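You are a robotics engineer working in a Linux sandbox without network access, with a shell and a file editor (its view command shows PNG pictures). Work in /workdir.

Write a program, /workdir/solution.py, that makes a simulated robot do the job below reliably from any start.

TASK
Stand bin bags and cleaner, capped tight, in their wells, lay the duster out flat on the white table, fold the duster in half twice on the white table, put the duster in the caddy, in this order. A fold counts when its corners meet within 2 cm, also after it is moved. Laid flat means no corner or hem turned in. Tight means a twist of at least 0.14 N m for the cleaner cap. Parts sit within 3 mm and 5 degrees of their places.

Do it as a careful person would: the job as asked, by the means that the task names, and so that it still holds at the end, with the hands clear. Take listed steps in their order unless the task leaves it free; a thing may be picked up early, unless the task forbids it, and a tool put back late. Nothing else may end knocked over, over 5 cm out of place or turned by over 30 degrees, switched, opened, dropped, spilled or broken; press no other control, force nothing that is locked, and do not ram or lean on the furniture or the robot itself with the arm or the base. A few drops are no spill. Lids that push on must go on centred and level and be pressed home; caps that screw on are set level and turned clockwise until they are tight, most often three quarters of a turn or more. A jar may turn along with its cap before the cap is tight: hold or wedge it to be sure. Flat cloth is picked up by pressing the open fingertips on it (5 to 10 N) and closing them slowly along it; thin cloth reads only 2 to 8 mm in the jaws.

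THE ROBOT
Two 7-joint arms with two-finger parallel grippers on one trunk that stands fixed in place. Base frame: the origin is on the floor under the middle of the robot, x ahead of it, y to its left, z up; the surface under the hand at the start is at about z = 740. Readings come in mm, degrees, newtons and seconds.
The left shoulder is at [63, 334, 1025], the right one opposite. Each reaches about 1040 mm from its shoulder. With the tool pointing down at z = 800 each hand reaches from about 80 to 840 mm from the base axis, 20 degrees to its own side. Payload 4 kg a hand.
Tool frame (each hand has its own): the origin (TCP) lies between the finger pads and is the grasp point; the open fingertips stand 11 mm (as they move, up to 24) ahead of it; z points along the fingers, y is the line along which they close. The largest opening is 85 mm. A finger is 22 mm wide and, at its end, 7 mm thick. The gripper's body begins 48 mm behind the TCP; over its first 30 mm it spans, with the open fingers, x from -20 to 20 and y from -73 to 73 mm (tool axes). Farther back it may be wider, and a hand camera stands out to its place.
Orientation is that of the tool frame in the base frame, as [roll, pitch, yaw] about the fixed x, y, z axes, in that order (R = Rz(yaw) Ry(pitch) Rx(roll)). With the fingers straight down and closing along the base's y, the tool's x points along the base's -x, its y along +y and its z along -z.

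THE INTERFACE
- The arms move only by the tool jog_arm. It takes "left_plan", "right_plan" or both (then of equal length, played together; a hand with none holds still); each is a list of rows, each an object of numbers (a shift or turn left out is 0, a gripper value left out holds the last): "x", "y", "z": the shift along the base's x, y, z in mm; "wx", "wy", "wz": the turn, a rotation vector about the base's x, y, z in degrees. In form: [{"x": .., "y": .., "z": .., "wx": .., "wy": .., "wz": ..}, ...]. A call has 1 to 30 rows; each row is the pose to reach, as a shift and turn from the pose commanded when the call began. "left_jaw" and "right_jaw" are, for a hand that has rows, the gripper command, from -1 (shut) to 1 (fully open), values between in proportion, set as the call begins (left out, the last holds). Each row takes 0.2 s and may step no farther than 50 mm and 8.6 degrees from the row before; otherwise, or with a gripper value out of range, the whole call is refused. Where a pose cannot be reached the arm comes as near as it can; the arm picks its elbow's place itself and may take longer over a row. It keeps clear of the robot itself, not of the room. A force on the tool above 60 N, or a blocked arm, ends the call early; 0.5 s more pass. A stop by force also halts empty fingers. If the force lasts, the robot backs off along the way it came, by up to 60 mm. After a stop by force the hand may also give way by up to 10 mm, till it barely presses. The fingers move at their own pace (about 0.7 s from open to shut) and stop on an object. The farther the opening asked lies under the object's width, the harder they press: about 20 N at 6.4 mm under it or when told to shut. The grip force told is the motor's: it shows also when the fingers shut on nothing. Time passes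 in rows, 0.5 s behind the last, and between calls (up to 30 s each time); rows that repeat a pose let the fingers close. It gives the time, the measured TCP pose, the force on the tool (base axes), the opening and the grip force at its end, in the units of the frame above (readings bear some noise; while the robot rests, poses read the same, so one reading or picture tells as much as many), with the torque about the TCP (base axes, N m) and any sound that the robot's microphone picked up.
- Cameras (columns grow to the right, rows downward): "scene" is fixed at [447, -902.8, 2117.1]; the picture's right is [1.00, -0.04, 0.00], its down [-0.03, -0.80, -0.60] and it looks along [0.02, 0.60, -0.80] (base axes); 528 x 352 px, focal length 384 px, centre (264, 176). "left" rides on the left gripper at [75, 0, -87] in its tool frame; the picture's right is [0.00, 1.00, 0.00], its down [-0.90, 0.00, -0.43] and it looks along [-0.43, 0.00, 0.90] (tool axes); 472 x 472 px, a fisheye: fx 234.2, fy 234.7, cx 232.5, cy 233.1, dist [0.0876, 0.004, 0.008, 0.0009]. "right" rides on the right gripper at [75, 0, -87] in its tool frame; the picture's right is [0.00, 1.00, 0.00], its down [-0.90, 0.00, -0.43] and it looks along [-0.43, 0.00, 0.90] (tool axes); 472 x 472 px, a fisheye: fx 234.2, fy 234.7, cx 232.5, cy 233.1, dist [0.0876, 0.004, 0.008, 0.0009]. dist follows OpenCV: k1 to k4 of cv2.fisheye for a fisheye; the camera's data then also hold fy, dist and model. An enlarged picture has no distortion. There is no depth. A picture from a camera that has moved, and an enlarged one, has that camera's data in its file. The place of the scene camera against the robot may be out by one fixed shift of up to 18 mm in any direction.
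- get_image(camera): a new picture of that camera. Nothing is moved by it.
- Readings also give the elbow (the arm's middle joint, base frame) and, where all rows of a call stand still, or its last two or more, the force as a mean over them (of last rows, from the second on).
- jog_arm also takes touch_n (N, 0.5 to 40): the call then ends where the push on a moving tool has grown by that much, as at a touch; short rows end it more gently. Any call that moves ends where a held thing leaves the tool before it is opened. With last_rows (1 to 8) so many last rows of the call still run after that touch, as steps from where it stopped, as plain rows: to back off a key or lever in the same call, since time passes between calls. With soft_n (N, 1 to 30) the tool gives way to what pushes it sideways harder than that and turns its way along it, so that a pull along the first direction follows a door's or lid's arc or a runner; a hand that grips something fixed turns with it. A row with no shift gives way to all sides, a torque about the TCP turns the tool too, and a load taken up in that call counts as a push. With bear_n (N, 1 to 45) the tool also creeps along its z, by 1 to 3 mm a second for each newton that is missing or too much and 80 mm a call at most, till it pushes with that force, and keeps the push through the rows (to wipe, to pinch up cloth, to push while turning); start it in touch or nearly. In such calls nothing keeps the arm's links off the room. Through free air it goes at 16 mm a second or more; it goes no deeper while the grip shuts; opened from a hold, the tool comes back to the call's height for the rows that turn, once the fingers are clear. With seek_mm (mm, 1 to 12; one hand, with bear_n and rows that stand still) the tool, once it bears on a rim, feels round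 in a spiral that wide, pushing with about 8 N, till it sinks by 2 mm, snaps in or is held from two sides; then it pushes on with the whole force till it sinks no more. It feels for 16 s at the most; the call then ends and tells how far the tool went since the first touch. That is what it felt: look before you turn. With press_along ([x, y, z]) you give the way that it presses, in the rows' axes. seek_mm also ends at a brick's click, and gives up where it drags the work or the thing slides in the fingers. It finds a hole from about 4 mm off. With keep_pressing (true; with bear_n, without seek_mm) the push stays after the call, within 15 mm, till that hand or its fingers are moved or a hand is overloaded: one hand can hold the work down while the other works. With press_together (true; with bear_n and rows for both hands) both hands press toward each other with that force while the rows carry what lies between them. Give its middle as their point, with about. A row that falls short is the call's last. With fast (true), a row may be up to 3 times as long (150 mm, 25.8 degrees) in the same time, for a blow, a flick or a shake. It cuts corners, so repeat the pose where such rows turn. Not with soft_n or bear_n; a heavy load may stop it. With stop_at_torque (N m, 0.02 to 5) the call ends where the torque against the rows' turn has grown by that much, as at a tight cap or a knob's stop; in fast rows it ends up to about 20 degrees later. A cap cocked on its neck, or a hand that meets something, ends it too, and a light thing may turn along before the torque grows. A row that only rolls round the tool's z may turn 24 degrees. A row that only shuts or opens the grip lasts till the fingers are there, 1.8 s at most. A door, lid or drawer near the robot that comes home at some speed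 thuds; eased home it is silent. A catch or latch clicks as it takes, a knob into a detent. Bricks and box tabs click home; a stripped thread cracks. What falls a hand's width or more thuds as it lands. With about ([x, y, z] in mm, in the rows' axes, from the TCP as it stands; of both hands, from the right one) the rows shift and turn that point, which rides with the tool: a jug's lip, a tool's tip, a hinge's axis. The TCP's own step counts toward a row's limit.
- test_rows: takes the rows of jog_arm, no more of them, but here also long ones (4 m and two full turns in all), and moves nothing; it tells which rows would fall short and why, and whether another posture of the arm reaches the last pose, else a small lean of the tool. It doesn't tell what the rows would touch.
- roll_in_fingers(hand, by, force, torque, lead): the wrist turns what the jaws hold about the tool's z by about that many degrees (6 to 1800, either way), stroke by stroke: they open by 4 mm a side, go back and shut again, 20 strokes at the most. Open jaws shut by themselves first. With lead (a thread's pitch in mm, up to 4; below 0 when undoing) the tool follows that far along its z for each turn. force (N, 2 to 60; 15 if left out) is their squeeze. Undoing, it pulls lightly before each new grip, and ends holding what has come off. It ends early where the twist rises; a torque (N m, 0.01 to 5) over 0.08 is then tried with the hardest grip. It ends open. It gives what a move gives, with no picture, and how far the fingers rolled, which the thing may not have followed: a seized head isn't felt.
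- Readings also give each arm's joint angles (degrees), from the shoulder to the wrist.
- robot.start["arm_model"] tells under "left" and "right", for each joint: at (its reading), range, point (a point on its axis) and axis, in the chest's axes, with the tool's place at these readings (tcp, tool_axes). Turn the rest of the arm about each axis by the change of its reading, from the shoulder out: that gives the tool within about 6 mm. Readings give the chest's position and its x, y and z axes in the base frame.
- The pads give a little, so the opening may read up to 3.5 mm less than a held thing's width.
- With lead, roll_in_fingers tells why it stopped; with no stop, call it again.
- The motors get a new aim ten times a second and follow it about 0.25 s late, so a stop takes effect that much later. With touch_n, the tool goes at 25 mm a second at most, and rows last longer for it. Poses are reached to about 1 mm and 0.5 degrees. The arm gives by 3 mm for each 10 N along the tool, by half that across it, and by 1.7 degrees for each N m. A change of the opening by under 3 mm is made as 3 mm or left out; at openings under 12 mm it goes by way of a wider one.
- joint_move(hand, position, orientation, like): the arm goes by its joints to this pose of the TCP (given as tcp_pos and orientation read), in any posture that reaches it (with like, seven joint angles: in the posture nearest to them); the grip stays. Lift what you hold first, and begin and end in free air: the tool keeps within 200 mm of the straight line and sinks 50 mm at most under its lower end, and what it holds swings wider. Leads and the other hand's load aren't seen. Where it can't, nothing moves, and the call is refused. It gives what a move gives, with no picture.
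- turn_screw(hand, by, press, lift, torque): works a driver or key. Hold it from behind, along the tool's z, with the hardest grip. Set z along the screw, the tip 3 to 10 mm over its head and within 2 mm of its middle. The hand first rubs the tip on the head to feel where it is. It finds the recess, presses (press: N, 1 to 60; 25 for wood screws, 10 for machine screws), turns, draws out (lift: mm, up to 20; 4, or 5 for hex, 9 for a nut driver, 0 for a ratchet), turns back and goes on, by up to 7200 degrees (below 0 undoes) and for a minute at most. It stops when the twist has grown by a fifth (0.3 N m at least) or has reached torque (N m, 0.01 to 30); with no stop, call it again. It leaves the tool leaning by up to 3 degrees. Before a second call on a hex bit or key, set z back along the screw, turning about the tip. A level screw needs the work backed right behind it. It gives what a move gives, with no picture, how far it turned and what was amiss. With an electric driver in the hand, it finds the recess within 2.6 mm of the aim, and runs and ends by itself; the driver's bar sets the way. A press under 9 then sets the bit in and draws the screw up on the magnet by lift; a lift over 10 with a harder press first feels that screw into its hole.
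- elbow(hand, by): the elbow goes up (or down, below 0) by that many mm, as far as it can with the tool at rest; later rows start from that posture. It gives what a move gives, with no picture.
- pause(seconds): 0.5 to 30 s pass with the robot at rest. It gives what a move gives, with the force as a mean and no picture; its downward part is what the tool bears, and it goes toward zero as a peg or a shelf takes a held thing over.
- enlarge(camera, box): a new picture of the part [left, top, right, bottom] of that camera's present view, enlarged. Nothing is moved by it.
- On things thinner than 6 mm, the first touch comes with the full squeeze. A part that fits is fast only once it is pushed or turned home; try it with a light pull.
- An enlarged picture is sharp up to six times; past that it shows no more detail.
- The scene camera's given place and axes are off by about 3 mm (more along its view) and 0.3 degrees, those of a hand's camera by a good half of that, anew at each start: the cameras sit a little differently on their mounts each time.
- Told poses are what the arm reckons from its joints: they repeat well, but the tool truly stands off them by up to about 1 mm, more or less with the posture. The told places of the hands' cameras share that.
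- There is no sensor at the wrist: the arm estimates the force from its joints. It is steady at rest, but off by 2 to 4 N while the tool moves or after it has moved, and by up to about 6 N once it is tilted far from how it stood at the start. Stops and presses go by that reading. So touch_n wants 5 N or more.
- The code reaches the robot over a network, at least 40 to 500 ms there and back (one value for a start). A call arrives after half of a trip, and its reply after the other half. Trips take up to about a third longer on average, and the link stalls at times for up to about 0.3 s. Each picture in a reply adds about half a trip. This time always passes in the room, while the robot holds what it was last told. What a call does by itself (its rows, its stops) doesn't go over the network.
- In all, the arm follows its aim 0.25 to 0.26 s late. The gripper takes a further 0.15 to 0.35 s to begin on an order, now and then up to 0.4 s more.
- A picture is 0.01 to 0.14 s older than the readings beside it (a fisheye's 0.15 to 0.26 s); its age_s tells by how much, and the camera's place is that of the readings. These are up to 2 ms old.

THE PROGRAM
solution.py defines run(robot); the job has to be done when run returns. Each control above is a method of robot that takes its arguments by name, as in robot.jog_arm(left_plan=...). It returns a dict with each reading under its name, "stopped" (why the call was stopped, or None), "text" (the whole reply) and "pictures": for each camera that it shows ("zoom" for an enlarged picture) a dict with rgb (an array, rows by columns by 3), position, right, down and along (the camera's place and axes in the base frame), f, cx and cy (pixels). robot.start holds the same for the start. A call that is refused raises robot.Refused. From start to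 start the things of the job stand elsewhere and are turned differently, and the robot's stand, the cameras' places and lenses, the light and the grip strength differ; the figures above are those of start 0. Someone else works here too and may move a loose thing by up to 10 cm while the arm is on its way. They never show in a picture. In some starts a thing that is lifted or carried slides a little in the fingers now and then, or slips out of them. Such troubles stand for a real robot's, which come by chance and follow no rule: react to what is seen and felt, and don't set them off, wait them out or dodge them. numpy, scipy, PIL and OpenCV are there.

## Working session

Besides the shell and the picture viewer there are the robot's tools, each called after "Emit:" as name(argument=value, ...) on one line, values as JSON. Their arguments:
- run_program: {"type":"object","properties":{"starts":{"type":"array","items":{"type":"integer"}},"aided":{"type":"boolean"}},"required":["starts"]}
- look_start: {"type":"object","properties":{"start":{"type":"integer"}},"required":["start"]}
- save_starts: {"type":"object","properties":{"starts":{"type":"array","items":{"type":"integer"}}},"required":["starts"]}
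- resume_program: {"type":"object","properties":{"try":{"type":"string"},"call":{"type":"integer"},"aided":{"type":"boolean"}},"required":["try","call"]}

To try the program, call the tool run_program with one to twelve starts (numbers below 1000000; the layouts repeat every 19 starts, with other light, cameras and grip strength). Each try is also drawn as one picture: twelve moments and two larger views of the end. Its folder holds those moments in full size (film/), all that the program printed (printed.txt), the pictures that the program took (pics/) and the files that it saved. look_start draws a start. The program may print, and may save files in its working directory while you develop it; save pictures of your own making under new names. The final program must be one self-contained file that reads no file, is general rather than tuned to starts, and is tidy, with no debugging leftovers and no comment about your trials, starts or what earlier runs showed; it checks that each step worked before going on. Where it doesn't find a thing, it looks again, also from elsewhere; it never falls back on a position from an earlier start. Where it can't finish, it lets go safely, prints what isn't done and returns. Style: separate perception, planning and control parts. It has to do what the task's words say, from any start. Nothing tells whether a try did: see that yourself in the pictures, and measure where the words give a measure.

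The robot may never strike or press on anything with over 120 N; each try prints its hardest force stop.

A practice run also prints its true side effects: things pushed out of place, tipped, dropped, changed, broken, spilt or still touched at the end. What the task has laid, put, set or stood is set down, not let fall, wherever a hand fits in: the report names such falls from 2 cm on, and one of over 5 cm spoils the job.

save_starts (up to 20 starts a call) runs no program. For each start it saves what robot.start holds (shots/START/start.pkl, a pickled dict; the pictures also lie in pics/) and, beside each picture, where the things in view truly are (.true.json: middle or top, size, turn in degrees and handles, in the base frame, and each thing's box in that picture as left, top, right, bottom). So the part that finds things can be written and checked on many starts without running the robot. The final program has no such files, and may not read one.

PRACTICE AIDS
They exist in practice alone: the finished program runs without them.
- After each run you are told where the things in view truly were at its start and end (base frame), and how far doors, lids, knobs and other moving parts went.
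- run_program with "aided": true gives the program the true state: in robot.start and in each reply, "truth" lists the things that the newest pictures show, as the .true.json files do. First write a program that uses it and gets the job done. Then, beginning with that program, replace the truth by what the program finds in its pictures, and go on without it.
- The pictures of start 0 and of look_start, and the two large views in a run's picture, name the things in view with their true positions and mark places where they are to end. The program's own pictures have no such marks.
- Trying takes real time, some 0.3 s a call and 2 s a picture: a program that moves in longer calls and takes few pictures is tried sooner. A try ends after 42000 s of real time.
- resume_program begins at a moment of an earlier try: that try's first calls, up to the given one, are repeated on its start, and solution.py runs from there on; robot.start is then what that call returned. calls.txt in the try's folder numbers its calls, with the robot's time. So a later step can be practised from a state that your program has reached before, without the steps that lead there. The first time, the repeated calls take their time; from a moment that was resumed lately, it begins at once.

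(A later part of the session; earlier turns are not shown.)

Emit:
run_program(starts=[1710,1711,1712,1713,1714,1715,1719,1720,1721,1723,1726,1728], aided=true)

```text
start 1710: the program ran to its end; ended at 1741 s after 958 calls; force stops 0; side effects: none; picture: runs/108_start1710/film.png
truly, at the start (base frame, mm): cleaner bottle middle [416.0, -391.0, 810.0], turned 164.0 degrees; bin bag roll middle [462.0, -20.0, 800.0], turned -177.0 degrees; cleaner cap middle [428.0, -115.0, 750.0], turned 123.0 degrees; duster middle [631.0, 436.0, 761.0], its own corners [[515.0, 394.0, 761.0], [624.0, 346.0, 748.0], [640.0, 396.0, 794.0], [670.0, 582.0, 743.0]], 31% lying open; white table top [640.0, 90.0, 740.0], turned -90.0 degrees; caddy top [620.0, -180.0, 744.0], turned -90.0 degrees; caddy middle [620.0, -220.0, 762.0], turned -90.0 degrees
truly, at the end (base frame, mm): cleaner bottle middle [670.0, -331.0, 814.0], turned 27.0 degrees; bin bag roll middle [565.0, -332.0, 804.0], turned 48.0 degrees; cleaner cap middle [670.0, -331.0, 881.0], turned -38.0 degrees; duster middle [618.0, -180.0, 757.0], its own corners [[540.0, -113.0, 760.0], [538.0, -114.0, 766.0], [541.0, -128.0, 770.0], [543.0, -126.0, 747.0]], 27% lying open; white table top [640.0, 90.0, 740.0], turned -90.0 degrees; caddy top [620.0, -180.0, 744.0], turned -90.0 degrees; caddy middle [620.0, -220.0, 762.0], turned -90.0 degrees; rag middle [570.0, -679.0, 752.0], its own corners [[525.0, -614.0, 743.0], [520.0, -625.0, 749.0], [498.0, -630.0, 743.0], [512.0, -619.0, 758.0]], 31% lying open

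start 1711: the program ran to its end; ended at 1125 s after 632 calls; force stops 0; side effects: none; picture: runs/108_start1711/film.png
truly, at the start (base frame, mm): cleaner bottle middle [336.0, -506.0, 810.0], turned 162.0 degrees; bin bag roll middle [316.0, -121.0, 800.0], turned 118.0 degrees; cleaner cap middle [328.0, -227.0, 750.0], turned -66.0 degrees; duster middle [458.0, 269.0, 761.0], its own corners [[342.0, 227.0, 769.0], [454.0, 181.0, 748.0], [472.0, 230.0, 788.0], [485.0, 421.0, 743.0]], 31% lying open; white table top [540.0, -60.0, 740.0], turned -90.0 degrees; caddy top [520.0, -330.0, 744.0], turned -90.0 degrees; caddy middle [520.0, -370.0, 762.0], turned -90.0 degrees
truly, at the end (base frame, mm): cleaner bottle middle [569.0, -482.0, 814.0], turned 31.0 degrees; bin bag roll middle [464.0, -482.0, 804.0], turned -17.0 degrees; cleaner cap middle [569.0, -482.0, 881.0], turned -126.0 degrees; duster middle [518.0, -331.0, 757.0], its own corners [[437.0, -270.0, 757.0], [439.0, -271.0, 762.0], [439.0, -278.0, 767.0], [437.0, -288.0, 748.0]], 27% lying open; white table top [540.0, -60.0, 740.0], turned -90.0 degrees; caddy top [520.0, -330.0, 744.0], turned -90.0 degrees; caddy middle [520.0, -370.0, 762.0], turned -90.0 degrees
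truly, parts that move: door lever turns from 0 (shut) to 40 (open) degrees: -0 at the start, -0 to -0 on the way, -0 at the end

start 1712: the program ran to its end; ended at 1078 s after 608 calls; force stops 0; side effects: none; picture: runs/108_start1712/film.png
truly, at the start (base frame, mm): cleaner bottle middle [352.0, -329.0, 810.0], turned -67.0 degrees; bin bag roll middle [316.0, -453.0, 800.0], turned 58.0 degrees; cleaner cap middle [359.0, -180.0, 750.0], turned 40.0 degrees; duster middle [439.0, 295.0, 760.0], its own corners [[356.0, 382.0, 752.0], [387.0, 206.0, 746.0], [418.0, 232.0, 792.0], [533.0, 409.0, 743.0]], 34% lying open; white table top [540.0, 40.0, 740.0], turned -90.0 degrees; caddy top [520.0, -230.0, 744.0], turned -90.0 degrees; caddy middle [520.0, -270.0, 762.0], turned -90.0 degrees
truly, at the end (base frame, mm): cleaner bottle middle [570.0, -381.0, 814.0], turned 159.0 degrees; bin bag roll middle [465.0, -382.0, 804.0], turned 0.0 degrees; cleaner cap middle [570.0, -381.0, 881.0], turned -12.0 degrees; duster middle [519.0, -234.0, 757.0], its own corners [[436.0, -173.0, 757.0], [441.0, -175.0, 762.0], [438.0, -180.0, 767.0], [438.0, -189.0, 751.0]], 27% lying open; white table top [540.0, 40.0, 740.0], turned -90.0 degrees; caddy top [520.0, -230.0, 744.0], turned -90.0 degrees; caddy middle [520.0, -270.0, 762.0], turned -90.0 degrees; order thirteen bag middle [660.0, -700.0, 868.0], turned -87.0 degrees; rag middle [470.0, -729.0, 752.0], its own corners [[425.0, -664.0, 743.0], [420.0, -675.0, 749.0], [398.0, -680.0, 743.0], [412.0, -669.0, 758.0]], 31% lying open
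truly, parts that move: door lever turns from 0 (shut) to 40 (open) degrees: -0 at the start, -0 to -0 on the way, -0 at the end

start 1713: the program ran to its end; ended at 1213 s after 628 calls; force stops 0; side effects: none; picture: runs/108_start1713/film.png
truly, at the start (base frame, mm): cleaner bottle middle [306.0, -490.0, 810.0], turned -30.0 degrees; bin bag roll middle [300.0, -104.0, 800.0], turned 133.0 degrees; cleaner cap middle [272.0, -233.0, 750.0], turned 137.0 degrees; duster middle [369.0, 335.0, 761.0], its own corners [[269.0, 266.0, 758.0], [385.0, 249.0, 749.0], [390.0, 304.0, 790.0], [366.0, 487.0, 743.0]], 32% lying open; white table top [490.0, 40.0, 740.0], turned -90.0 degrees; caddy top [470.0, -230.0, 744.0], turned -90.0 degrees; caddy middle [470.0, -270.0, 762.0], turned -90.0 degrees
truly, at the end (base frame, mm): cleaner bottle middle [521.0, -381.0, 814.0], turned -166.0 degrees; bin bag roll middle [415.0, -381.0, 804.0], turned -20.0 degrees; cleaner cap middle [521.0, -381.0, 881.0], turned 76.0 degrees; duster middle [472.0, -231.0, 757.0], its own corners [[393.0, -165.0, 757.0], [394.0, -165.0, 762.0], [397.0, -175.0, 766.0], [394.0, -177.0, 747.0]], 27% lying open; white table top [490.0, 40.0, 740.0], turned -90.0 degrees; caddy top [470.0, -230.0, 744.0], turned -90.0 degrees; caddy middle [470.0, -270.0, 762.0], turned -90.0 degrees; order thirteen bag middle [610.0, -700.0, 868.0], turned -87.0 degrees; rag middle [420.0, -729.0, 752.0], its own corners [[375.0, -664.0, 743.0], [370.0, -675.0, 749.0], [348.0, -680.0, 743.0], [362.0, -669.0, 758.0]], 31% lying open
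truly, parts that move: door lever turns from 0 (shut) to 40 (open) degrees: -0 at the start, -0 to -0 on the way, -0 at the end

start 1714: the program ran to its end; ended at 1237 s after 642 calls; force stops 0; side effects: none; picture: runs/108_start1714/film.png
truly, at the start (base frame, mm): cleaner bottle middle [441.0, -301.0, 810.0], turned -83.0 degrees; bin bag roll middle [455.0, -72.0, 800.0], turned -163.0 degrees; cleaner cap middle [479.0, -211.0, 750.0], turned 174.0 degrees; duster middle [691.0, 376.0, 760.0], its own corners [[586.0, 439.0, 751.0], [661.0, 276.0, 745.0], [685.0, 309.0, 791.0], [766.0, 504.0, 743.0]], 33% lying open; white table top [690.0, 40.0, 740.0], turned -90.0 degrees; caddy top [670.0, -230.0, 744.0], turned -90.0 degrees; caddy middle [670.0, -270.0, 762.0], turned -90.0 degrees
truly, at the end (base frame, mm): cleaner bottle middle [721.0, -382.0, 814.0], turned 157.0 degrees; bin bag roll middle [615.0, -383.0, 804.0], turned 78.0 degrees; cleaner cap middle [721.0, -382.0, 881.0], turned 124.0 degrees; duster middle [666.0, -233.0, 757.0], its own corners [[587.0, -165.0, 758.0], [589.0, -171.0, 765.0], [593.0, -175.0, 770.0], [587.0, -181.0, 751.0]], 26% lying open; white table top [690.0, 40.0, 740.0], turned -90.0 degrees; caddy top [670.0, -230.0, 744.0], turned -90.0 degrees; caddy middle [670.0, -270.0, 762.0], turned -90.0 degrees

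start 1715: the program ran to its end; ended at 1341 s after 657 calls; force stops 0; side effects: none; picture: runs/108_start1715/film.png
truly, at the start (base frame, mm): cleaner bottle middle [438.0, -538.0, 810.0], turned -85.0 degrees; bin bag roll middle [459.0, -314.0, 800.0], turned -133.0 degrees; cleaner cap middle [410.0, -116.0, 750.0], turned -6.0 degrees; duster middle [589.0, 292.0, 761.0], its own corners [[483.0, 233.0, 760.0], [598.0, 205.0, 748.0], [610.0, 256.0, 786.0], [594.0, 445.0, 743.0]], 31% lying open; white table top [640.0, -60.0, 740.0], turned -90.0 degrees; caddy top [620.0, -330.0, 744.0], turned -90.0 degrees; caddy middle [620.0, -370.0, 762.0], turned -90.0 degrees
truly, at the end (base frame, mm): cleaner bottle middle [671.0, -482.0, 814.0], turned 169.0 degrees; bin bag roll middle [566.0, -482.0, 804.0], turned 137.0 degrees; cleaner cap middle [671.0, -482.0, 881.0], turned -56.0 degrees; duster middle [617.0, -334.0, 758.0], its own corners [[543.0, -263.0, 760.0], [544.0, -268.0, 765.0], [547.0, -276.0, 769.0], [542.0, -275.0, 751.0]], 26% lying open; white table top [640.0, -60.0, 740.0], turned -90.0 degrees; caddy top [620.0, -330.0, 744.0], turned -90.0 degrees; caddy middle [620.0, -370.0, 762.0], turned -90.0 degrees

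start 1719: the program ran to its end; ended at 1403 s after 680 calls; force stops 0; side effects: none; picture: runs/108_start1719/film.png
truly, at the start (base frame, mm): cleaner bottle middle [403.0, -579.0, 810.0], turned 79.0 degrees; bin bag roll middle [461.0, -120.0, 800.0], turned 59.0 degrees; cleaner cap middle [396.0, -468.0, 750.0], turned 100.0 degrees; duster middle [528.0, 334.0, 760.0], its own corners [[417.0, 393.0, 757.0], [498.0, 238.0, 746.0], [514.0, 267.0, 793.0], [601.0, 467.0, 743.0]], 33% lying open; white table top [590.0, -60.0, 740.0], turned -90.0 degrees; caddy top [570.0, -330.0, 744.0], turned -90.0 degrees; caddy middle [570.0, -370.0, 762.0], turned -90.0 degrees
truly, at the end (base frame, mm): cleaner bottle middle [621.0, -482.0, 814.0], turned -41.0 degrees; bin bag roll middle [516.0, -483.0, 804.0], turned -60.0 degrees; cleaner cap middle [621.0, -482.0, 881.0], turned 35.0 degrees; duster middle [566.0, -336.0, 756.0], its own corners [[499.0, -269.0, 747.0], [490.0, -266.0, 756.0], [496.0, -262.0, 763.0], [493.0, -281.0, 770.0]], 27% lying open; white table top [590.0, -60.0, 740.0], turned -90.0 degrees; caddy top [570.0, -330.0, 744.0], turned -90.0 degrees; caddy middle [570.0, -370.0, 762.0], turned -90.0 degrees

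start 1720: the program ran to its end; ended at 1394 s after 664 calls; force stops 0; side effects: none; picture: runs/108_start1720/film.png
truly, at the start (base frame, mm): cleaner bottle middle [284.0, -452.0, 810.0], turned 132.0 degrees; bin bag roll middle [322.0, -329.0, 800.0], turned 83.0 degrees; cleaner cap middle [278.0, -383.0, 750.0], turned -91.0 degrees; duster middle [409.0, 298.0, 760.0], its own corners [[290.0, 342.0, 756.0], [389.0, 195.0, 745.0], [408.0, 231.0, 793.0], [471.0, 434.0, 743.0]], 33% lying open; white table top [490.0, -60.0, 740.0], turned -90.0 degrees; caddy top [470.0, -330.0, 744.0], turned -90.0 degrees; rag middle [421.0, -829.0, 752.0], its own corners [[375.0, -764.0, 743.0], [370.0, -775.0, 749.0], [348.0, -780.0, 743.0], [363.0, -769.0, 758.0]], 31% lying open; order thirteen bag middle [610.0, -800.0, 868.0], turned -87.0 degrees; order fifteen bag middle [610.0, -925.0, 868.0], turned -85.0 degrees
truly, at the end (base frame, mm): cleaner bottle middle [521.0, -482.0, 814.0], turned 11.0 degrees; bin bag roll middle [415.0, -481.0, 804.0], turned -8.0 degrees; cleaner cap middle [521.0, -482.0, 881.0], turned -110.0 degrees; duster middle [466.0, -335.0, 757.0], its own corners [[388.0, -267.0, 757.0], [392.0, -267.0, 765.0], [392.0, -276.0, 770.0], [389.0, -277.0, 748.0]], 27% lying open; white table top [490.0, -60.0, 740.0], turned -90.0 degrees; caddy top [470.0, -330.0, 744.0], turned -90.0 degrees; caddy middle [470.0, -370.0, 762.0], turned -90.0 degrees; door lever middle [822.0, 662.0, 1021.0], turned to -0.0 degrees (shut 0.0, open 40.0)
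truly, parts that move: door lever turns from 0 (shut) to 40 (open) degrees: -0 at the start, -0 to -0 on the way, -0 at the end

start 1721: the program ran to its end; ended at 1121 s after 636 calls; force stops 0; side effects: none; picture: runs/108_start1721/film.png
truly, at the start (base frame, mm): cleaner bottle middle [415.0, -431.0, 810.0], turned -95.0 degrees; bin bag roll middle [433.0, -127.0, 800.0], turned -112.0 degrees; cleaner cap middle [438.0, -348.0, 750.0], turned -4.0 degrees; duster middle [609.0, 323.0, 760.0], its own corners [[480.0, 370.0, 750.0], [571.0, 235.0, 746.0], [595.0, 259.0, 793.0], [689.0, 454.0, 743.0]], 34% lying open; white table top [640.0, -10.0, 740.0], turned -90.0 degrees; caddy top [620.0, -280.0, 744.0], turned -90.0 degrees; caddy middle [620.0, -320.0, 762.0], turned -90.0 degrees
truly, at the end (base frame, mm): cleaner bottle middle [671.0, -432.0, 814.0], turned 139.0 degrees; bin bag roll middle [566.0, -432.0, 804.0], turned 129.0 degrees; cleaner cap middle [671.0, -432.0, 881.0], turned -45.0 degrees; duster middle [615.0, -283.0, 757.0], its own corners [[545.0, -208.0, 755.0], [540.0, -218.0, 758.0], [540.0, -226.0, 766.0], [545.0, -221.0, 747.0]], 27% lying open; white table top [640.0, -10.0, 740.0], turned -90.0 degrees; caddy top [620.0, -280.0, 744.0], turned -90.0 degrees; caddy middle [620.0, -320.0, 762.0], turned -90.0 degrees

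start 1723: the program ran to its end; ended at 1530 s after 708 calls; force stops 0; side effects: none; picture: runs/108_start1723/film.png
truly, at the start (base frame, mm): cleaner bottle middle [380.0, -536.0, 810.0], turned -110.0 degrees; bin bag roll middle [403.0, -364.0, 800.0], turned -36.0 degrees; cleaner cap middle [392.0, -240.0, 750.0], turned 41.0 degrees; duster middle [546.0, 266.0, 760.0], its own corners [[432.0, 217.0, 758.0], [543.0, 176.0, 748.0], [565.0, 231.0, 774.0], [572.0, 414.0, 743.0]], 32% lying open; white table top [590.0, -60.0, 740.0], turned -90.0 degrees; caddy top [570.0, -330.0, 744.0], turned -90.0 degrees; caddy middle [570.0, -370.0, 762.0], turned -90.0 degrees
truly, at the end (base frame, mm): cleaner bottle middle [621.0, -481.0, 814.0], turned 122.0 degrees; bin bag roll middle [515.0, -482.0, 804.0], turned -126.0 degrees; cleaner cap middle [621.0, -481.0, 881.0], turned -17.0 degrees; duster middle [567.0, -332.0, 757.0], its own corners [[493.0, -263.0, 757.0], [489.0, -277.0, 747.0], [496.0, -270.0, 777.0], [495.0, -264.0, 763.0]], 26% lying open; white table top [590.0, -60.0, 740.0], turned -90.0 degrees; caddy top [570.0, -330.0, 744.0], turned -90.0 degrees; caddy middle [570.0, -370.0, 762.0], turned -90.0 degrees

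start 1726: the program ran to its end; ended at 1226 s after 636 calls; force stops 0; side effects: none; picture: runs/108_start1726/film.png
truly, at the start (base frame, mm): cleaner bottle middle [455.0, -404.0, 810.0], turned 114.0 degrees; bin bag roll middle [439.0, -482.0, 800.0], turned -100.0 degrees; cleaner cap middle [469.0, -298.0, 750.0], turned 47.0 degrees; duster middle [671.0, 268.0, 761.0], its own corners [[555.0, 311.0, 751.0], [660.0, 167.0, 745.0], [661.0, 194.0, 791.0], [730.0, 406.0, 743.0]], 32% lying open; white table top [690.0, -10.0, 740.0], turned -90.0 degrees; caddy top [670.0, -280.0, 744.0], turned -90.0 degrees; caddy middle [670.0, -320.0, 762.0], turned -90.0 degrees
truly, at the end (base frame, mm): cleaner bottle middle [721.0, -432.0, 814.0], turned -4.0 degrees; bin bag roll middle [615.0, -432.0, 804.0], turned -115.0 degrees; cleaner cap middle [721.0, -432.0, 881.0], turned -59.0 degrees; duster middle [666.0, -284.0, 757.0], its own corners [[596.0, -227.0, 767.0], [595.0, -221.0, 747.0], [592.0, -212.0, 750.0], [595.0, -214.0, 763.0]], 27% lying open; white table top [690.0, -10.0, 740.0], turned -90.0 degrees; caddy top [670.0, -280.0, 744.0], turned -90.0 degrees; caddy middle [670.0, -320.0, 762.0], turned -90.0 degrees

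start 1728: the program ran to its end; ended at 999 s after 539 calls; force stops 0; side effects: none; picture: runs/108_start1728/film.png
truly, at the start (base frame, mm): cleaner bottle middle [392.0, -294.0, 810.0], turned 120.0 degrees; bin bag roll middle [402.0, -70.0, 800.0], turned -179.0 degrees; cleaner cap middle [363.0, -468.0, 750.0], turned -158.0 degrees; duster middle [605.0, 330.0, 758.0], its own corners [[485.0, 289.0, 763.0], [594.0, 242.0, 748.0], [757.0, 300.0, 753.0], [633.0, 481.0, 743.0]], 39% lying open; white table top [590.0, 40.0, 740.0], turned -90.0 degrees; caddy top [570.0, -230.0, 744.0], turned -90.0 degrees; caddy middle [570.0, -270.0, 762.0], turned -90.0 degrees
truly, at the end (base frame, mm): cleaner bottle middle [620.0, -382.0, 814.0], turned -20.0 degrees; bin bag roll middle [515.0, -382.0, 804.0], turned 62.0 degrees; cleaner cap middle [620.0, -382.0, 881.0], turned -164.0 degrees; duster middle [571.0, -235.0, 757.0], its own corners [[497.0, -177.0, 770.0], [497.0, -177.0, 747.0], [493.0, -168.0, 751.0], [495.0, -166.0, 767.0]], 27% lying open; white table top [590.0, 40.0, 740.0], turned -90.0 degrees; caddy top [570.0, -230.0, 744.0], turned -90.0 degrees; caddy middle [570.0, -270.0, 762.0], turned -90.0 degrees
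```

```bash
cd /workdir; ls; ls runs | tail -15; grep -l "Traceback\|Stopped" runs/108_*/log.txt; for d in runs/108_*; do echo == $d; grep -c . $d/log.txt; grep -i "trouble\|did not\|WANTS\|creases\|reach" $d/log.txt | head -30; done
```

```text
dev
mont.py
pics
runs
shots
solution.py
src
start0
tmp
107_start1605
107_start1606
107_start1607
108_start1710
108_start1711
108_start1712
108_start1713
108_start1714
108_start1715
108_start1719
108_start1720
108_start1721
108_start1723
108_start1726
108_start1728
runs/108_start1710/log.txt
runs/108_start1711/log.txt
runs/108_start1712/log.txt
runs/108_start1713/log.txt
runs/108_start1714/log.txt
runs/108_start1715/log.txt
runs/108_start1719/log.txt
runs/108_start1720/log.txt
runs/108_start1721/log.txt
runs/108_start1723/log.txt
runs/108_start1726/log.txt
runs/108_start1728/log.txt
== runs/108_start1710
923
[198 t=344 r=320] Trouble: the duster is not between the fingers.
[655 t=1159 r=1791] WANTS True -0.5 par 1
[682 t=1214 r=1900] WANTS True -1.2 par 0
[709 t=1261 r=2003] WANTS True -2.9 par 1
[737 t=1315 r=2109] WANTS True 0.9 par 0
[765 t=1370 r=2232] WANTS True -2.0 par 1
[820 t=1474 r=2474] WANTS False 4.5 par 0
[958 t=1741 r=2902] look_aslant creases 10.5
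[958 t=1741 r=2902] Trouble: again.
== runs/108_start1711
611
[330 t=558 r=913] WANTS False 11.8 par 0
[357 t=602 r=1021] WANTS True -3.8 par 1
[384 t=656 r=1138] WANTS False 6.7 par 0
[411 t=703 r=1260] WANTS True -2.0 par 1
[438 t=755 r=1375] WANTS True -0.7 par 0
[466 t=801 r=1478] WANTS True -0.5 par 1
[493 t=848 r=1584] WANTS False 5.4 par 0
[632 t=1125 r=2048] look_aslant creases 5.0
[632 t=1125 r=2048] Trouble: again.
== runs/108_start1712
576
[42 t=71 r=51] Trouble: the bin bag roll is not between the fingers.
[330 t=547 r=740] WANTS True -5.8 par 1
[358 t=596 r=866] WANTS False 3.4 par 0
[386 t=644 r=990] WANTS False 1.4 par 1
[413 t=691 r=1122] WANTS True -2.4 par 0
[441 t=741 r=1270] WANTS True -7.4 par 1
[468 t=796 r=1386] WANTS False 3.9 par 0
[608 t=1078 r=1859] look_aslant creases 5.0
[608 t=1078 r=1859] Trouble: again.
== runs/108_start1713
586
[42 t=79 r=55] Trouble: the bin bag roll is not between the fingers.
[103 t=179 r=126] Trouble: the cleaner cap is not between the fingers.
[407 t=740 r=1089] WANTS True -12.0 par 1
[435 t=799 r=1228] WANTS False 6.9 par 0
[462 t=850 r=1346] WANTS True -10.2 par 1
[489 t=905 r=1470] WANTS False 9.0 par 0
[628 t=1213 r=1950] look_aslant creases 8.9
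[628 t=1213 r=1950] Trouble: again.
== runs/108_start1714
626
[249 t=454 r=534] Trouble: the duster is not between the fingers.
[269 t=498 r=632] Trouble: the duster is not between the fingers.
[367 t=680 r=1031] WANTS True -9.9 par 1
[395 t=740 r=1164] WANTS False 13.3 par 0
[449 t=847 r=1425] WANTS True -11.1 par 1
[477 t=907 r=1543] WANTS False 11.1 par 0
[504 t=956 r=1642] WANTS False 9.5 par 0
[642 t=1237 r=2132] look_aslant creases 5.0
[642 t=1237 r=2132] Trouble: again.
== runs/108_start1715
636
[383 t=762 r=1228] WANTS False 2.0 par 1
[410 t=826 r=1352] WANTS False 4.6 par 0
[437 t=878 r=1474] WANTS True -0.4 par 1
[464 t=931 r=1588] WANTS False 3.0 par 0
[520 t=1043 r=1835] WANTS False 4.0 par 0
[657 t=1340 r=2316] look_aslant creases 11.5
[657 t=1340 r=2316] Trouble: again.
== runs/108_start1719
661
[407 t=806 r=1313] WANTS True -0.6 par 1
[435 t=870 r=1452] WANTS True -3.2 par 0
[489 t=975 r=1660] WANTS True -1.3 par 1
[516 t=1036 r=1771] WANTS True -0.1 par 0
[543 t=1097 r=1889] WANTS False 1.5 par 1
[680 t=1403 r=2391] look_aslant creases 11.7
[680 t=1403 r=2391] Trouble: again.
== runs/108_start1720
641
[416 t=840 r=1465] WANTS True -4.2 par 1
[443 t=900 r=1584] WANTS True -2.5 par 0
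[498 t=1012 r=1801] WANTS True -3.4 par 1
[525 t=1073 r=1924] WANTS False 3.3 par 0
[664 t=1394 r=2446] look_aslant creases 4.0
[664 t=1394 r=2446] Trouble: again.
== runs/108_start1721
609
[387 t=659 r=983] WANTS False 10.3 par 0
[414 t=712 r=1094] WANTS True -10.0 par 1
    c415 t=717.7 jog_arm left_jaw=0.22 right_jaw=0.22 |l n=20 p=[385.5,-54.0,966.4] f=[-0.5,1.4,0.2] tz=0.19 o=52.6 g=0.0 j=[32,33,-29,80,17,71,-62] |r n=20 p=[615.8,-98.1,966.9] f=[0.2,-0.6,-0.1] tz=-0.03 o=51.8 g=0.1 j=[28,44,12,56,-9,81,-17] !! left hand out of reach, approached as far as the arm can: row 14 (row 14: the arm would meet the other arm; short by 4.0 mm and 0.0 degrees) # [[662,161,754],[385,177,754],[356,-118,743],[649,-123,743]] open=0.98 top=756
[415 t=718 r=1097] _spread RAISED the hands did not get over the duster
[415 t=718 r=1097] Trouble: the hands did not get over the duster.
[427 t=734 r=1109] WANTS True -10.5 par 1
    c428 t=739.2 jog_arm left_jaw=0.22 right_jaw=0.22 |l n=20 p=[384.6,-54.7,965.9] f=[1.0,1.1,0.6] tz=0.12 o=52.6 g=0.1 j=[32,33,-29,81,16,70,-62] |r n=20 p=[628.1,-107.4,959.5] f=[1.7,0.9,2.7] tz=-0.16 o=51.8 g=0.1 j=[26,45,11,54,-8,81,-17] !! left hand out of reach, approached as far as the arm can: row 15 (row 15: the arm would meet the other arm; short by 46.0 mm and 2.0 degrees) # [[662,161,754],[385,177,754],[356,-118,743],[649,-123,743]] open=0.98 top=756
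[428 t=739 r=1112] _spread RAISED the hands did not get over the duster
[428 t=739 r=1112] Trouble: the hands did not get over the duster.
[440 t=755 r=1124] WANTS True -10.6 par 1
[496 t=852 r=1367] WANTS False 5.4 par 0
[636 t=1121 r=1831] look_aslant creases 7.9
[636 t=1121 r=1831] Trouble: again.
== runs/108_start1723
684
[339 t=705 r=938] Trouble: the duster is not between the fingers.
[462 t=956 r=1437] WANTS False 1.1 par 0
[489 t=1012 r=1540] WANTS True -5.9 par 1
[516 t=1077 r=1661] WANTS False 1.5 par 0
[543 t=1140 r=1791] WANTS True -5.5 par 1
[570 t=1206 r=1913] WANTS False 3.5 par 0
[708 t=1530 r=2430] look_aslant creases 7.0
[708 t=1530 r=2430] Trouble: again.
== runs/108_start1726
588
[84 t=146 r=106] Trouble: the cleaner cap is not between the fingers.
[108 t=179 r=130] Trouble: the cleaner cap is not between the fingers.
[348 t=635 r=761] WANTS False 7.4 par 0
    c349 t=642.1 jog_arm left_jaw=0.22 right_jaw=0.22 |l n=20 p=[451.2,-51.5,967.1] f=[2.0,1.9,-0.3] tz=-0.12 o=52.0 g=0.0 j=[31,38,-25,70,15,75,-55] |r n=20 p=[690.0,-100.4,966.6] f=[-1.6,1.3,0.9] tz=0.07 o=52.4 g=0.0 j=[16,59,-17,27,14,95,-25] !! left hand out of reach, approached as far as the arm can: row 14 (row 14: the arm would meet the other arm; short by 10.0 mm and 0.0 degrees) # [[433,168,747],[432,-119,747],[727,-129,743],[725,167,743]] open=1.0 top=751
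[349 t=642 r=765] _spread RAISED the hands did not get over the duster
[349 t=642 r=765] Trouble: the hands did not get over the duster.
[361 t=659 r=778] WANTS False 8.9 par 0
[389 t=719 r=902] WANTS True 0.5 par 1
    c390 t=726.6 jog_arm left_jaw=0.22 right_jaw=0.22 |l n=20 p=[467.1,-43.8,966.7] f=[0.6,1.1,-0.6] tz=-0.04 o=52.0 g=0.0 j=[30,39,-24,68,16,76,-57] |r n=20 p=[706.8,-74.1,966.0] f=[-2.2,1.1,0.4] tz=0.31 o=52.4 g=0.1 j=[16,60,-30,26,27,92,-26] !! left hand out of reach, approached as far as the arm can: row 14 (row 14: the arm would meet the other arm; short by 5.0 mm and 0.0 degrees) # [[452,-112,751],[745,-99,748],[723,197,743],[432,165,743]] open=1.0 top=759
[390 t=727 r=906] _spread RAISED the hands did not get over the duster
[390 t=727 r=906] Trouble: the hands did not get over the duster.
[402 t=743 r=917] WANTS True 0.5 par 1
[430 t=800 r=1038] WANTS True -0.3 par 0
[458 t=862 r=1173] WANTS True -2.0 par 1
    c459 t=869.4 jog_arm left_jaw=0.22 right_jaw=0.22 |l n=20 p=[453.4,-48.8,967.3] f=[2.2,0.5,0.9] tz=0.07 o=52.0 g=0.0 j=[31,38,-25,70,16,75,-55] |r n=20 p=[690.5,-94.4,966.3] f=[-1.0,0.6,1.4] tz=0.08 o=52.4 g=0.1 j=[17,59,-16,26,14,95,-24] !! left hand out of reach, approached as far as the arm can: row 14 (row 14: the arm would meet the other arm; short by 12.0 mm and 0.0 degrees) # [[725,174,748],[431,165,751],[433,-124,743],[729,-122,743]] open=0.99 top=752
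[459 t=869 r=1177] _spread RAISED the hands did not get over the duster
[459 t=869 r=1177] Trouble: the hands did not get over the duster.
[471 t=886 r=1191] WANTS True -1.5 par 1
[636 t=1226 r=1752] look_aslant creases 16.1
[636 t=1226 r=1752] Trouble: again.
== runs/108_start1728
504
[85 t=143 r=105] Trouble: the cleaner cap is not between the fingers.
[319 t=551 r=690] WANTS True 0.3 par 1
[347 t=605 r=814] WANTS False 4.9 par 0
[374 t=658 r=922] WANTS True -9.9 par 1
[402 t=711 r=1047] WANTS False 9.2 par 0
[539 t=999 r=1538] look_aslant creases 12.9
[539 t=999 r=1538] Trouble: again.
```

```bash
cd /workdir; python3 dev/gates.py 108; cat dev/job.py; cat tmp/trials.py
```

```text
108_start1710 p 0 two 8 [8, 8] | four 14 [12, 13, 16] | tray 17 [15] 3D [21, 21, 28, 23]
108_start1711 p 0 two 9 [12, 12] | four 16 [10, 14, 13] | tray 14 [18] 3D [20, 22, 28, 22]
108_start1712 p 0 two 10 [10, 11] | four 18 [19, 17, 14] | tray 13 [16] 3D [23, 25, 38, 18]
108_start1713 p 0 two 12 [10, 9] | four 17 [12, 14, 15] | tray 13 [12] 3D [21, 22, 26, 19]
108_start1714 p 0 two 11 [39, 11] | four 11 [9, 12, 13] | tray 14 [16] 3D [27, 26, 38, 21]
108_start1715 p 0 two 13 [10, 10] | four 13 [9, 10, 10] | tray 17 [14] 3D [19, 19, 20, 19]
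108_start1719 p 1 two 4 [9, 10] | four 21 [21, 18, 18] | tray 21 [19] 3D [28, 26, 33, 27]
108_start1720 p 0 two 10 [8, 7] | four 20 [12, 12, 12] | tray 13 [10] 3D [21, 21, 22, 22]
108_start1721 p 0 two 12 [13, 12] | four 11 [12, 13, 14] | tray 21 [19] 3D [20, 19, 25, 22]
108_start1723 p 0 two 9 [10, 7] | four 17 [12, 14, 12] | tray 16 [15] 3D [34, 31, 35, 32]
108_start1726 p 0 two 8 [9, 8] | four 12 [9, 9, 9] | tray 18 [16] 3D [20, 21, 24, 23]
108_start1728 p 0 two 8 [10, 8] | four 17 [14, 13, 14] | tray 17 [11] 3D [24, 24, 26, 23]
rig=Rig(spy)
ids=[0,1,2,3]
def set_ids():
    global ids
    o=order(truth()); ids=[o[1],o[2],o[3],o[0]]
def layers():
    C=truth()[ids]; return ' '.join(f'({c[0]-C[0,0]:.0f},{c[1]-C[0,1]:.0f},z{c[2]-740:.0f})' for c in C)+f' spread {spread(C)} top {spy.thing("duster")["top_z"]-740:.0f} c1 {C[0,:2].round()}'
def pairs():
    C=truth()[ids]; f=lambda a,b:f'({a[0]-b[0]:.0f},{a[1]-b[1]:.0f},z{a[2]-740:.0f})'
    return 'left '+f(C[2],C[3])+' right '+f(C[1],C[0])+f' c4 {C[3,:2].round()} c1 {C[0,:2].round()}'
def looked(a,v):
    save('look',v); return f'area {v.area/DUSTER_SIDE**2:.2f} runs {[round(run_length(r)) for r in v.hem_runs()]} corners {len(v.corners)}'
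trace(ClothHands,'look',looked)
trace(ClothHands,'pinch',lambda a,r:{h:(p.pin.round().tolist(),round(heading(p.inward)),round(p.yaw),p.stack.layers,rig.opening(h)) for h,p in a[0].items()})
trace(ClothHands,'carry'); trace(ClothHands,'release')
trace(Folding,'_spread',lambda a,r:f'span {a[0].span:.0f} side {a[0].side} turn {a[0].turn:.0f}'); trace(Folding,'_trail')
trace(ClothHands,'clamp',lambda a,r:(rig.opening('left') if r else 0,pairs() if a[1]<74 else layers()))
trace(Folding,'inspect',lambda a,r:fmt(r)+' || '+(pairs() if a[0]==2 else layers()))
trace(Folding,'smooth',lambda a,r:shear())
def snap(name,cam='scene',box=None):
    p=spy.enlarge(camera=cam,box=box)['pictures']['zoom'] if box else spy.get_image(camera=cam)['pictures'][cam]
    spy.show(name,np.ascontiguousarray(p['rgb'][...,::-1]))
def scene_zoom(name,point,half=45):
    c=Camera(spy.get_image(camera='scene')['pictures']['scene']); u,v=c.project(point)
    snap(name,'scene',[int(u-half),int(v-half),int(u+half),int(v+half)])
def variant(options):
    import fcntl
    with open('/workdir/tmp/counter','r+') as f:
        fcntl.flock(f,fcntl.LOCK_EX); n=int(f.read() or 0); f.seek(0); f.write(str(n+1)); f.truncate()
    o=options[n%len(options)]; spy.say('VARIANT',o); return o
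def rigid():
    for h in HANDS: rig.unwind(h,REST[h])
    sc.locate_table(); sc.locate_caddy(); sc.calibrate_camera(); sc.survey([ROLL,BOTTLE,CAP])
    st=Stowing(rig,sc); st.persist(st.stand_in_well,ROLL,SMALL_WELL); st.persist(st.cap_cleaner); st.persist(st.stand_in_well,CAPPED,LARGE_WELL)
    spy.say('RIGID',sc.table,sc.caddy,rig.camera_error)
def fmt(f): return f'FL {f.corner(1,1).round()} FR {f.corner(1,-1).round()} skew {f.skew:.1f} size {f.size.round()} area {f.view.area/DUSTER_SIDE**2:.3f}'
sc=Scene(rig)
def start1(centre):
    global fo,hands,ids
    sc.table=Table(vec(250,-662),vec(830,538)); sc.caddy=Caddy(vec(521,-371),vec(0,1),1.)
    fo=Folding(rig,sc); hands=fo.hands; hands.centre=vec(*centre); rig.stay(['left'],1); ids=[1,2,3,0]
def true_flat():
    C=truth()[:,:2]; m=C.mean(0); return np.array([min(C,key=lambda c:abs(wrap(heading(c-m)-a))) for a in (-135,-45,45,135)])
def profile(name,target,half=95):
    hands.rest('left'); t=at_height(target,TABLE_Z+18)
    eye=t+vec(-150,0,105); pose=Pose(eye,90,vec(0,25)); pose=replace(pose,point=eye-pose.axes@CAMERA_ON_TOOL)
    pose=Pose(eye,180,vec(-5,20)); pose=replace(pose,point=eye-pose.axes@CAMERA_ON_TOOL)
    pose=Pose(eye+vec(0,0,25),360,vec(0,10)); pose=replace(pose,point=pose.point-pose.axes@CAMERA_ON_TOOL)
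    rig.travel('right',pose,900,opening=85,hold=2); c=rig.close_up('right',t,(60,half))
    v,u=np.mgrid[-55:30:0.25,-half:half:0.25]; P=t+u[...,None]*vec(0,-1,0)+v[...,None]*vec(0,0,-1); px=c.project(P).astype(np.float32)
    im=cv2.remap(np.clip(c.rgb*1.8,0,255).astype(np.uint8)[...,::-1],px[...,0],px[...,1],cv2.INTER_CUBIC); spy.show(name,im); hands.rest('right')
def shear():
    c=true_flat(); d=unit(c[2]+c[3]-c[0]-c[1]); return f'pred a {(c[3]-c[2])@d:.0f} b {(c[0]-c[1])@d:.0f} diag {norm(c[2]-c[0]):.0f} {norm(c[3]-c[1]):.0f} sides {[round(norm(c[i]-c[i-1])) for i in range(4)]} top {spy.thing("duster")["top_z"]-740:.0f}'
def flat_done(a,r):
    set_ids(); return 'FLAT '+shear()
trace(Folding,'lay_flat',flat_done)
def full(tries=1):
    global fo,hands
    rigid(); fo=Folding(rig,sc); hands=fo.hands; fo.fold_and_stow(tries); spy.say('END',layers())
def resume(run,centre):
    """take table, caddy and corner ids from an earlier log"""
    global fo,hands,ids
    log=open(f'/workdir/runs/{run}/log.txt').read()
    n=[float(a) for a in re.findall(r'-?\d+\.\d*(?:e-?\d+)?',re.search(r'RIGID(.*)',log).group(1))]
    sc.table=Table(vec(*n[:2]),vec(*n[2:4])); sc.caddy=Caddy(vec(*n[4:6]),vec(*n[6:8]),1.); rig.camera_error['right']=vec(*n[-3:])
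    sc.standing={ROLL:at_height(sc.caddy.place(*WELL_PLACES[SMALL_WELL]),864),CAPPED:at_height(sc.caddy.place(*WELL_PLACES[LARGE_WELL]),891)}
    if 'FLAT' in log:
        o=order(np.array(json.loads(re.findall(r'# (\[\[.*?\]\])',log[:log.rindex('FLAT')])[-1]),float)); ids=[o[1],o[2],o[3],o[0]]
    fo=Folding(rig,sc); hands=fo.hands; hands.centre=vec(*centre) if centre is not None else sc.caddy.tray; rig.stay(['left'],1)
def can(hand,pose):
    r=spy._r.test_rows(**{hand+'_plan':[rig._row(rig.pose(hand),pose)]}); return r['text'].replace('\n',' ')[:150]
trace(Folding,'_fetch')
def whole(n=None):
    lay=Folding.lay_flat; count=[0]
    def limited(self):
        count[0]+=1
        if n and count[0]>n: raise Lost('enough')
        return lay(self)
    Folding.lay_flat=limited
    S.Rig=lambda r:rig; S.Scene=lambda r:sc; f=Folding.fold_and_stow
    def g(self): spy.say('RIGID',sc.table,sc.caddy,rig.camera_error); f(self)
    Folding.fold_and_stow=g
    S.run(spy); spy.say('END',layers())
trace(Folding,'match_cameras',lambda a,r:rig.camera_error)
def rigid_only():
    rims=S.find_rims; low=[]
    def spied(c,thing,near,reach):
        r=rims(c,thing,near,reach)
        if r[1]<0.85: spy.say('RIMS',thing.name,near.round(),(r[0]-near).round(1),round(r[1],2))
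        return r
    S.find_rims=spied
    def only(self):
        spy.say('RIGID',sc.table,sc.caddy,rig.camera_error); self.hands.centre=flat_middle(sc.table,sc.caddy)+vec(60,280); self.hands.look()
    Folding.fold_and_stow=only; S.Rig=lambda r:rig; S.Scene=lambda r:sc; S.run(spy)
trace(Scene,'measure_left_edge',lambda a,r:sc.table)
def cycles(n):
    """n times all the way into the tray, whatever the gaps"""
    def check(gap,limit,when):
        if when=='in the caddy': raise Trouble(f"the duster's corners lie about {gap:.0f} mm apart {when}")
        spy.say(f"The duster's corners meet within about {gap:.0f} mm {when}.")
    Folding.check_gap=staticmethod(check); whole(n)
def drops(which,lo=0.1,hi=1.0,tilt=(0,16),seed=0,skip=0):
    """rigid part with one thing let fall somewhere on its first carry"""
    rng=np.random.default_rng(spy.no+seed); target=which[spy.no%len(which)]; left=[1+skip]
    go=Scene.go
    def t(self,pose,opening=None):
        if left[0]>1 and sc.load and sc.load.thing is target: left[0]-=1
        elif left[0] and sc.load and sc.load.thing is target:
            left[0]-=1; now=rig.pose('right'); way=low_way(now,pose,sc.load,sc.standing,sc.caddy); s=rng.uniform(lo,hi); way=way[:max(1,round(s*len(way)))]; mid=way[-1]
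            d=direction(heading(pose.point-now.point)+rng.uniform(-70,70)); a=rng.uniform(*tilt)
            rig.move({'right':way+[replace(mid,lean=mid.lean-d*a)]},step=30)
            rig.stay(['right'],2,opening=85); rig.move({'right':rig.pose('right').shifted(z=30)}); rig.stay(['right'],3,opening=0)
            spy.say('DROP',target.name,round(s,2),'tilt',round(a),'at',mid.point.round(),'gap',sc.caddy.gap(mid.point).round())
            scene_zoom('drop',at_height(mid.point,760),40)
            return self.check_load()
        return go(self,pose,opening)
    Scene.go=t
    rims=S.find_rims
    def spied(c,thing,near,reach):
        r=rims(c,thing,near,reach)
        if r[1]<0.8: spy.say('RIMS',thing.name,near.round(),(r[0]-near).round(1),round(r[1],2))
        return r
    S.find_rims=spied
    trace(Scene,'sees_lying',lambda a,r:(a[0].name,a[1].round(),r,sc.lying.get(a[0])))
    def only(self): spy.say('RIGID',sc.table,sc.caddy,rig.camera_error)
    Folding.fold_and_stow=only; S.Rig=lambda r:rig; S.Scene=lambda r:sc; S.run(spy)
def d3():
    C=truth()[ids]; return f' 3D {max(norm(a-b) for a in C for b in C):.0f} dz {np.ptp(C[:,2]):.0f}'
def pat(hands,place,floor,force,opening,yaw,name):
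    over=lambda z:tips_pose('right',at_height(place,z),yaw,opening=opening)
    hands.rest('left')
    rig.insist({'right':[rig.pose('right').at(max(rig.point('right')[2],880)),over(860),over(floor+55)]},opening=opening)
    rig.move({'right':over(floor+19)},step=8); rig.bear(['right'],force)
    rig.insist({'right':[rig.pose('right').shifted(z=r) for r in (25,120)]},step=[8,40],hold=2)
    spy.get_image(camera='right'); spy.say('PAT',name,layers()+d3())
def pats(n):
    insp=Folding.inspect
    def g(self,layers_,floor_z=TABLE_Z,corner=(0,0)):
        f=insp(self,layers_,floor_z,corner)
        if corner==(0,0): return f
        spy.say('PAT','--before tray' if floor_z>TABLE_Z else '--before table',layers()+d3())
        far,left=corner; c=f.corner(far,left); a=-f.ahead*far; b=-f.left*left
        P={'corner8':(c+20*a+22*b,8,0,270),'corner25':(c+20*a+22*b,25,0,270),'inner':(c+45*a+45*b,10,0,270),'middle':(c+75*a+75*b,15,70,270),
           'hemA':(c+80*a+22*b,10,0,270),'hemB':(c+20*a+80*b,10,0,270),'thick':(c+115*a+115*b,15,0,270),'foldA':(c+130*a+25*b,15,0,270),'foldB':(c+22*a+120*b,15,0,270)}
        seq=[['corner8','corner25','middle'],['inner','hemA','hemB','corner8'],['middle','thick','corner8'],['foldA','foldB','corner8']][spy.no%4]
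        for k in seq: pat(self.hands,P[k][0],floor_z,*P[k][1:],k)
        return insp(self,layers_,floor_z,corner)
    Folding.inspect=g; cycles(n)
def stereo(n):
    insp=Folding.inspect
    def g(self,layers_,floor_z=TABLE_Z,corner=(0,0)):
        f=insp(self,layers_,floor_z,corner)
        if corner!=(0,0):
            calls=[spy.n]
            for aside in (vec(-55,-72),vec(-65,140),vec(125,-60)):
                self.hands.look(floor_z+16,PACK_VIEW,corner*aside); calls.append(spy.n)
            spy.say('STEREO',json.dumps(dict(calls=calls,corner=corner,ids=[int(i) for i in ids],floor=floor_z)))
        return f
    Folding.inspect=g; cycles(n)
def render(c,target,half=(95,50),step=0.3,gain=None):
    d=unit(target-c.position); r=unit(np.cross(d,[0,0,1])); dn=np.cross(d,r)
    v,u=np.mgrid[-half[1]:half[1]:step,-half[0]:half[0]:step]; px=c.project(target+u[...,None]*r+v[...,None]*dn).astype(np.float32)
    im=cv2.remap(c.rgb.astype(np.float32)[...,::-1],px[...,0],px[...,1],cv2.INTER_CUBIC)
    return np.clip(255*(np.maximum(im,0)/np.percentile(im,98))**0.75,0,255).astype(np.uint8).copy()
def zoom(cam,target,half=(95,50),step=0.3):
    c=Camera(spy.get_image(camera=cam)['pictures'][cam]); d=unit(target-c.position); r=unit(np.cross(d,[0,0,1])); dn=np.cross(d,r)
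    px=c.project(np.array([target+r*a*half[0]+dn*b*half[1] for a in (-1,1) for b in (-1,1)])); size=vec(*c.rgb.shape[1::-1])
    lo=np.clip(px.min(0),20,size-36); hi=np.clip(px.max(0),lo+16,size-20)
    c=Camera(spy.enlarge(camera=cam,box=[int(lo[0]),int(lo[1]),math.ceil(hi[0]),math.ceil(hi[1])])['pictures']['zoom'])
    return render(c,target,half,step)
def peek(name,hand,target,way,dist=190,z=790,lean=55,half=(95,40)):
    """look along the heading `way` from low down"""
    pose=Pose(at_height(target[:2]-direction(way)*dist,z),easy_yaw(hand,target)+wrap(way+180-easy_yaw(hand,target)),direction(way)*lean)
    rig.move({hand:[pose.at(max(rig.point(hand)[2],z)),pose]},opening=85,hold=2)
    im=zoom(hand,target,half); cv2.putText(im,f'{spy.no} c{spy.n} {name}',(4,14),0,0.5,(0,0,255),1); spy.show(name,im); return im
DOWNS={'A':((198,0,225,48,55),(198,0,170,48,55),(168,0,130,50,50),(118,0,100,52,41),(60,0,85,53,30),(14,0,52,55,11),(0,0,38,55,0)),
       'B':((228,0,225,48,55),(228,0,168,48,55),(180,0,120,50,50),(112,0,94,52,38),(58,0,74,53,25),(14,0,50,55,10),(0,0,38,55,0)),
       'C':((208,-30,225,48,55),(208,-30,170,48,55),(172,-27,128,50,50),(118,-21,100,52,41),(60,-13,82,53,29),(14,-4,52,55,11),(0,0,38,55,0))}
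def slant(hand,target,way,lean=45,dist=280):
    yaw=easy_yaw(hand,target); pose=Pose(target,yaw+wrap(way-yaw),direction(way)*lean)
    return replace(pose,point=target-pose.axes@(CAMERA_ON_TOOL+vec(0,0,dist)))
def combs(n,names='ABC'):
    count=[spy.no]; old=S.tray_way
    def way(clamped,caddy):
        count[0]+=1; k=names[count[0]%len(names)]; spy.say('VARIANT',k); count.append(k)
        turn=heading(caddy.to_tray)-100; ahead,left=direction(turn),direction(turn+90); end=caddy.tray-ahead*68+left*14
        return old(clamped,caddy)[:4]+[clamp_pose(at_height(end+ahead*x+left*y,TABLE_Z+h),l,turn,r) for x,y,h,l,r in DOWNS[k]]
    S.tray_way=way
    insp=Folding.inspect
    def g(self,layers_,floor_z=TABLE_Z,corner=(0,0)):
        f=insp(self,layers_,floor_z,corner)
        if floor_z>TABLE_Z:
            calls=[spy.n]; ims=[]
            t=at_height(f.corner(-1,1)-f.left*50,floor_z+12)
            pose=Pose(t,25.); pose=replace(pose,point=t+vec(-150,-50,225)-pose.axes@CAMERA_ON_TOOL)
            rig.unwind('right',within_reach('right',pose)); rig.stay(['right'],1); c=rig.close_up('right',t,(45,95)); spy.keep('near',camd(c)); calls.append(spy.n); ims.append(render(c,t,(95,40)))
            self.hands.rest('right')
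            t=at_height((f.corner(1,1)+f.corner(-1,1))/2,floor_z+12); pose=slant('left',t,-90)
            rig.move({'left':[pose.at(CLEAR_Z),pose]},hold=2); c=rig.close_up('left',t,(100,45)); spy.keep('side',camd(c)); calls.append(spy.n); ims.append(render(c,t,(95,40)))
            top=draw(f.view,(),truth(),gain=1.2); ims.append(cv2.resize(top,(267,267)))
            im=np.hstack(ims); cv2.putText(im,f'{spy.no} c{spy.n} {count[-1]} {layers()}',(4,14),0,0.5,(0,0,255),1); spy.show('tray',im)
            spy.say('VIEWS',json.dumps(dict(calls=calls,ids=[int(i) for i in ids],variant=count[-1],middle=spy.thing('duster').get('middle'),tray=sc.caddy.tray.tolist())))
        return f
    Folding.inspect=g; cycles(n)
def aslant_trace(a,c):
    spy.keep('side',camd(c)); f=a[0]; t=at_height((f.corner(1,1)+f.corner(-1,1))/2,756)
    im=np.hstack([render(c,t,(95,40)),cv2.resize(draw(f.view,(),truth(),gain=1.2),(267,267))]); cv2.putText(im,f'{spy.no} c{spy.n} cr {f.gap_of_creases(c):.0f} {layers()}',(4,14),0,0.5,(0,0,255),1); spy.show('tray',im)
    return f'creases {f.gap_of_creases(c):.1f}'
trace(ClothHands,'look_aslant',aslant_trace)
def turning(k,n):
    old=S.wants_quarter_turn; left=[k]; S.MOST_TURNS=k+4; S.ROUNDS=40
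    def w(c):
        r=old(c); spy.say('WANTS',r,round(norm(c[3]-c[1])-norm(c[2]-c[0]),1),'par',order(truth())[0]%2)
        left[0]-=1; return r or left[0]>=0
    S.wants_quarter_turn=w
    def check(gap,limit,when):
        spy.say(f"The duster's corners meet within about {gap:.0f} mm {when}.")
        if 'creased' in when: raise Trouble('again')
    Folding.check_gap=staticmethod(check); whole(n)
exec(open('/workdir/dev/job.py').read())
turning(3,1)
```

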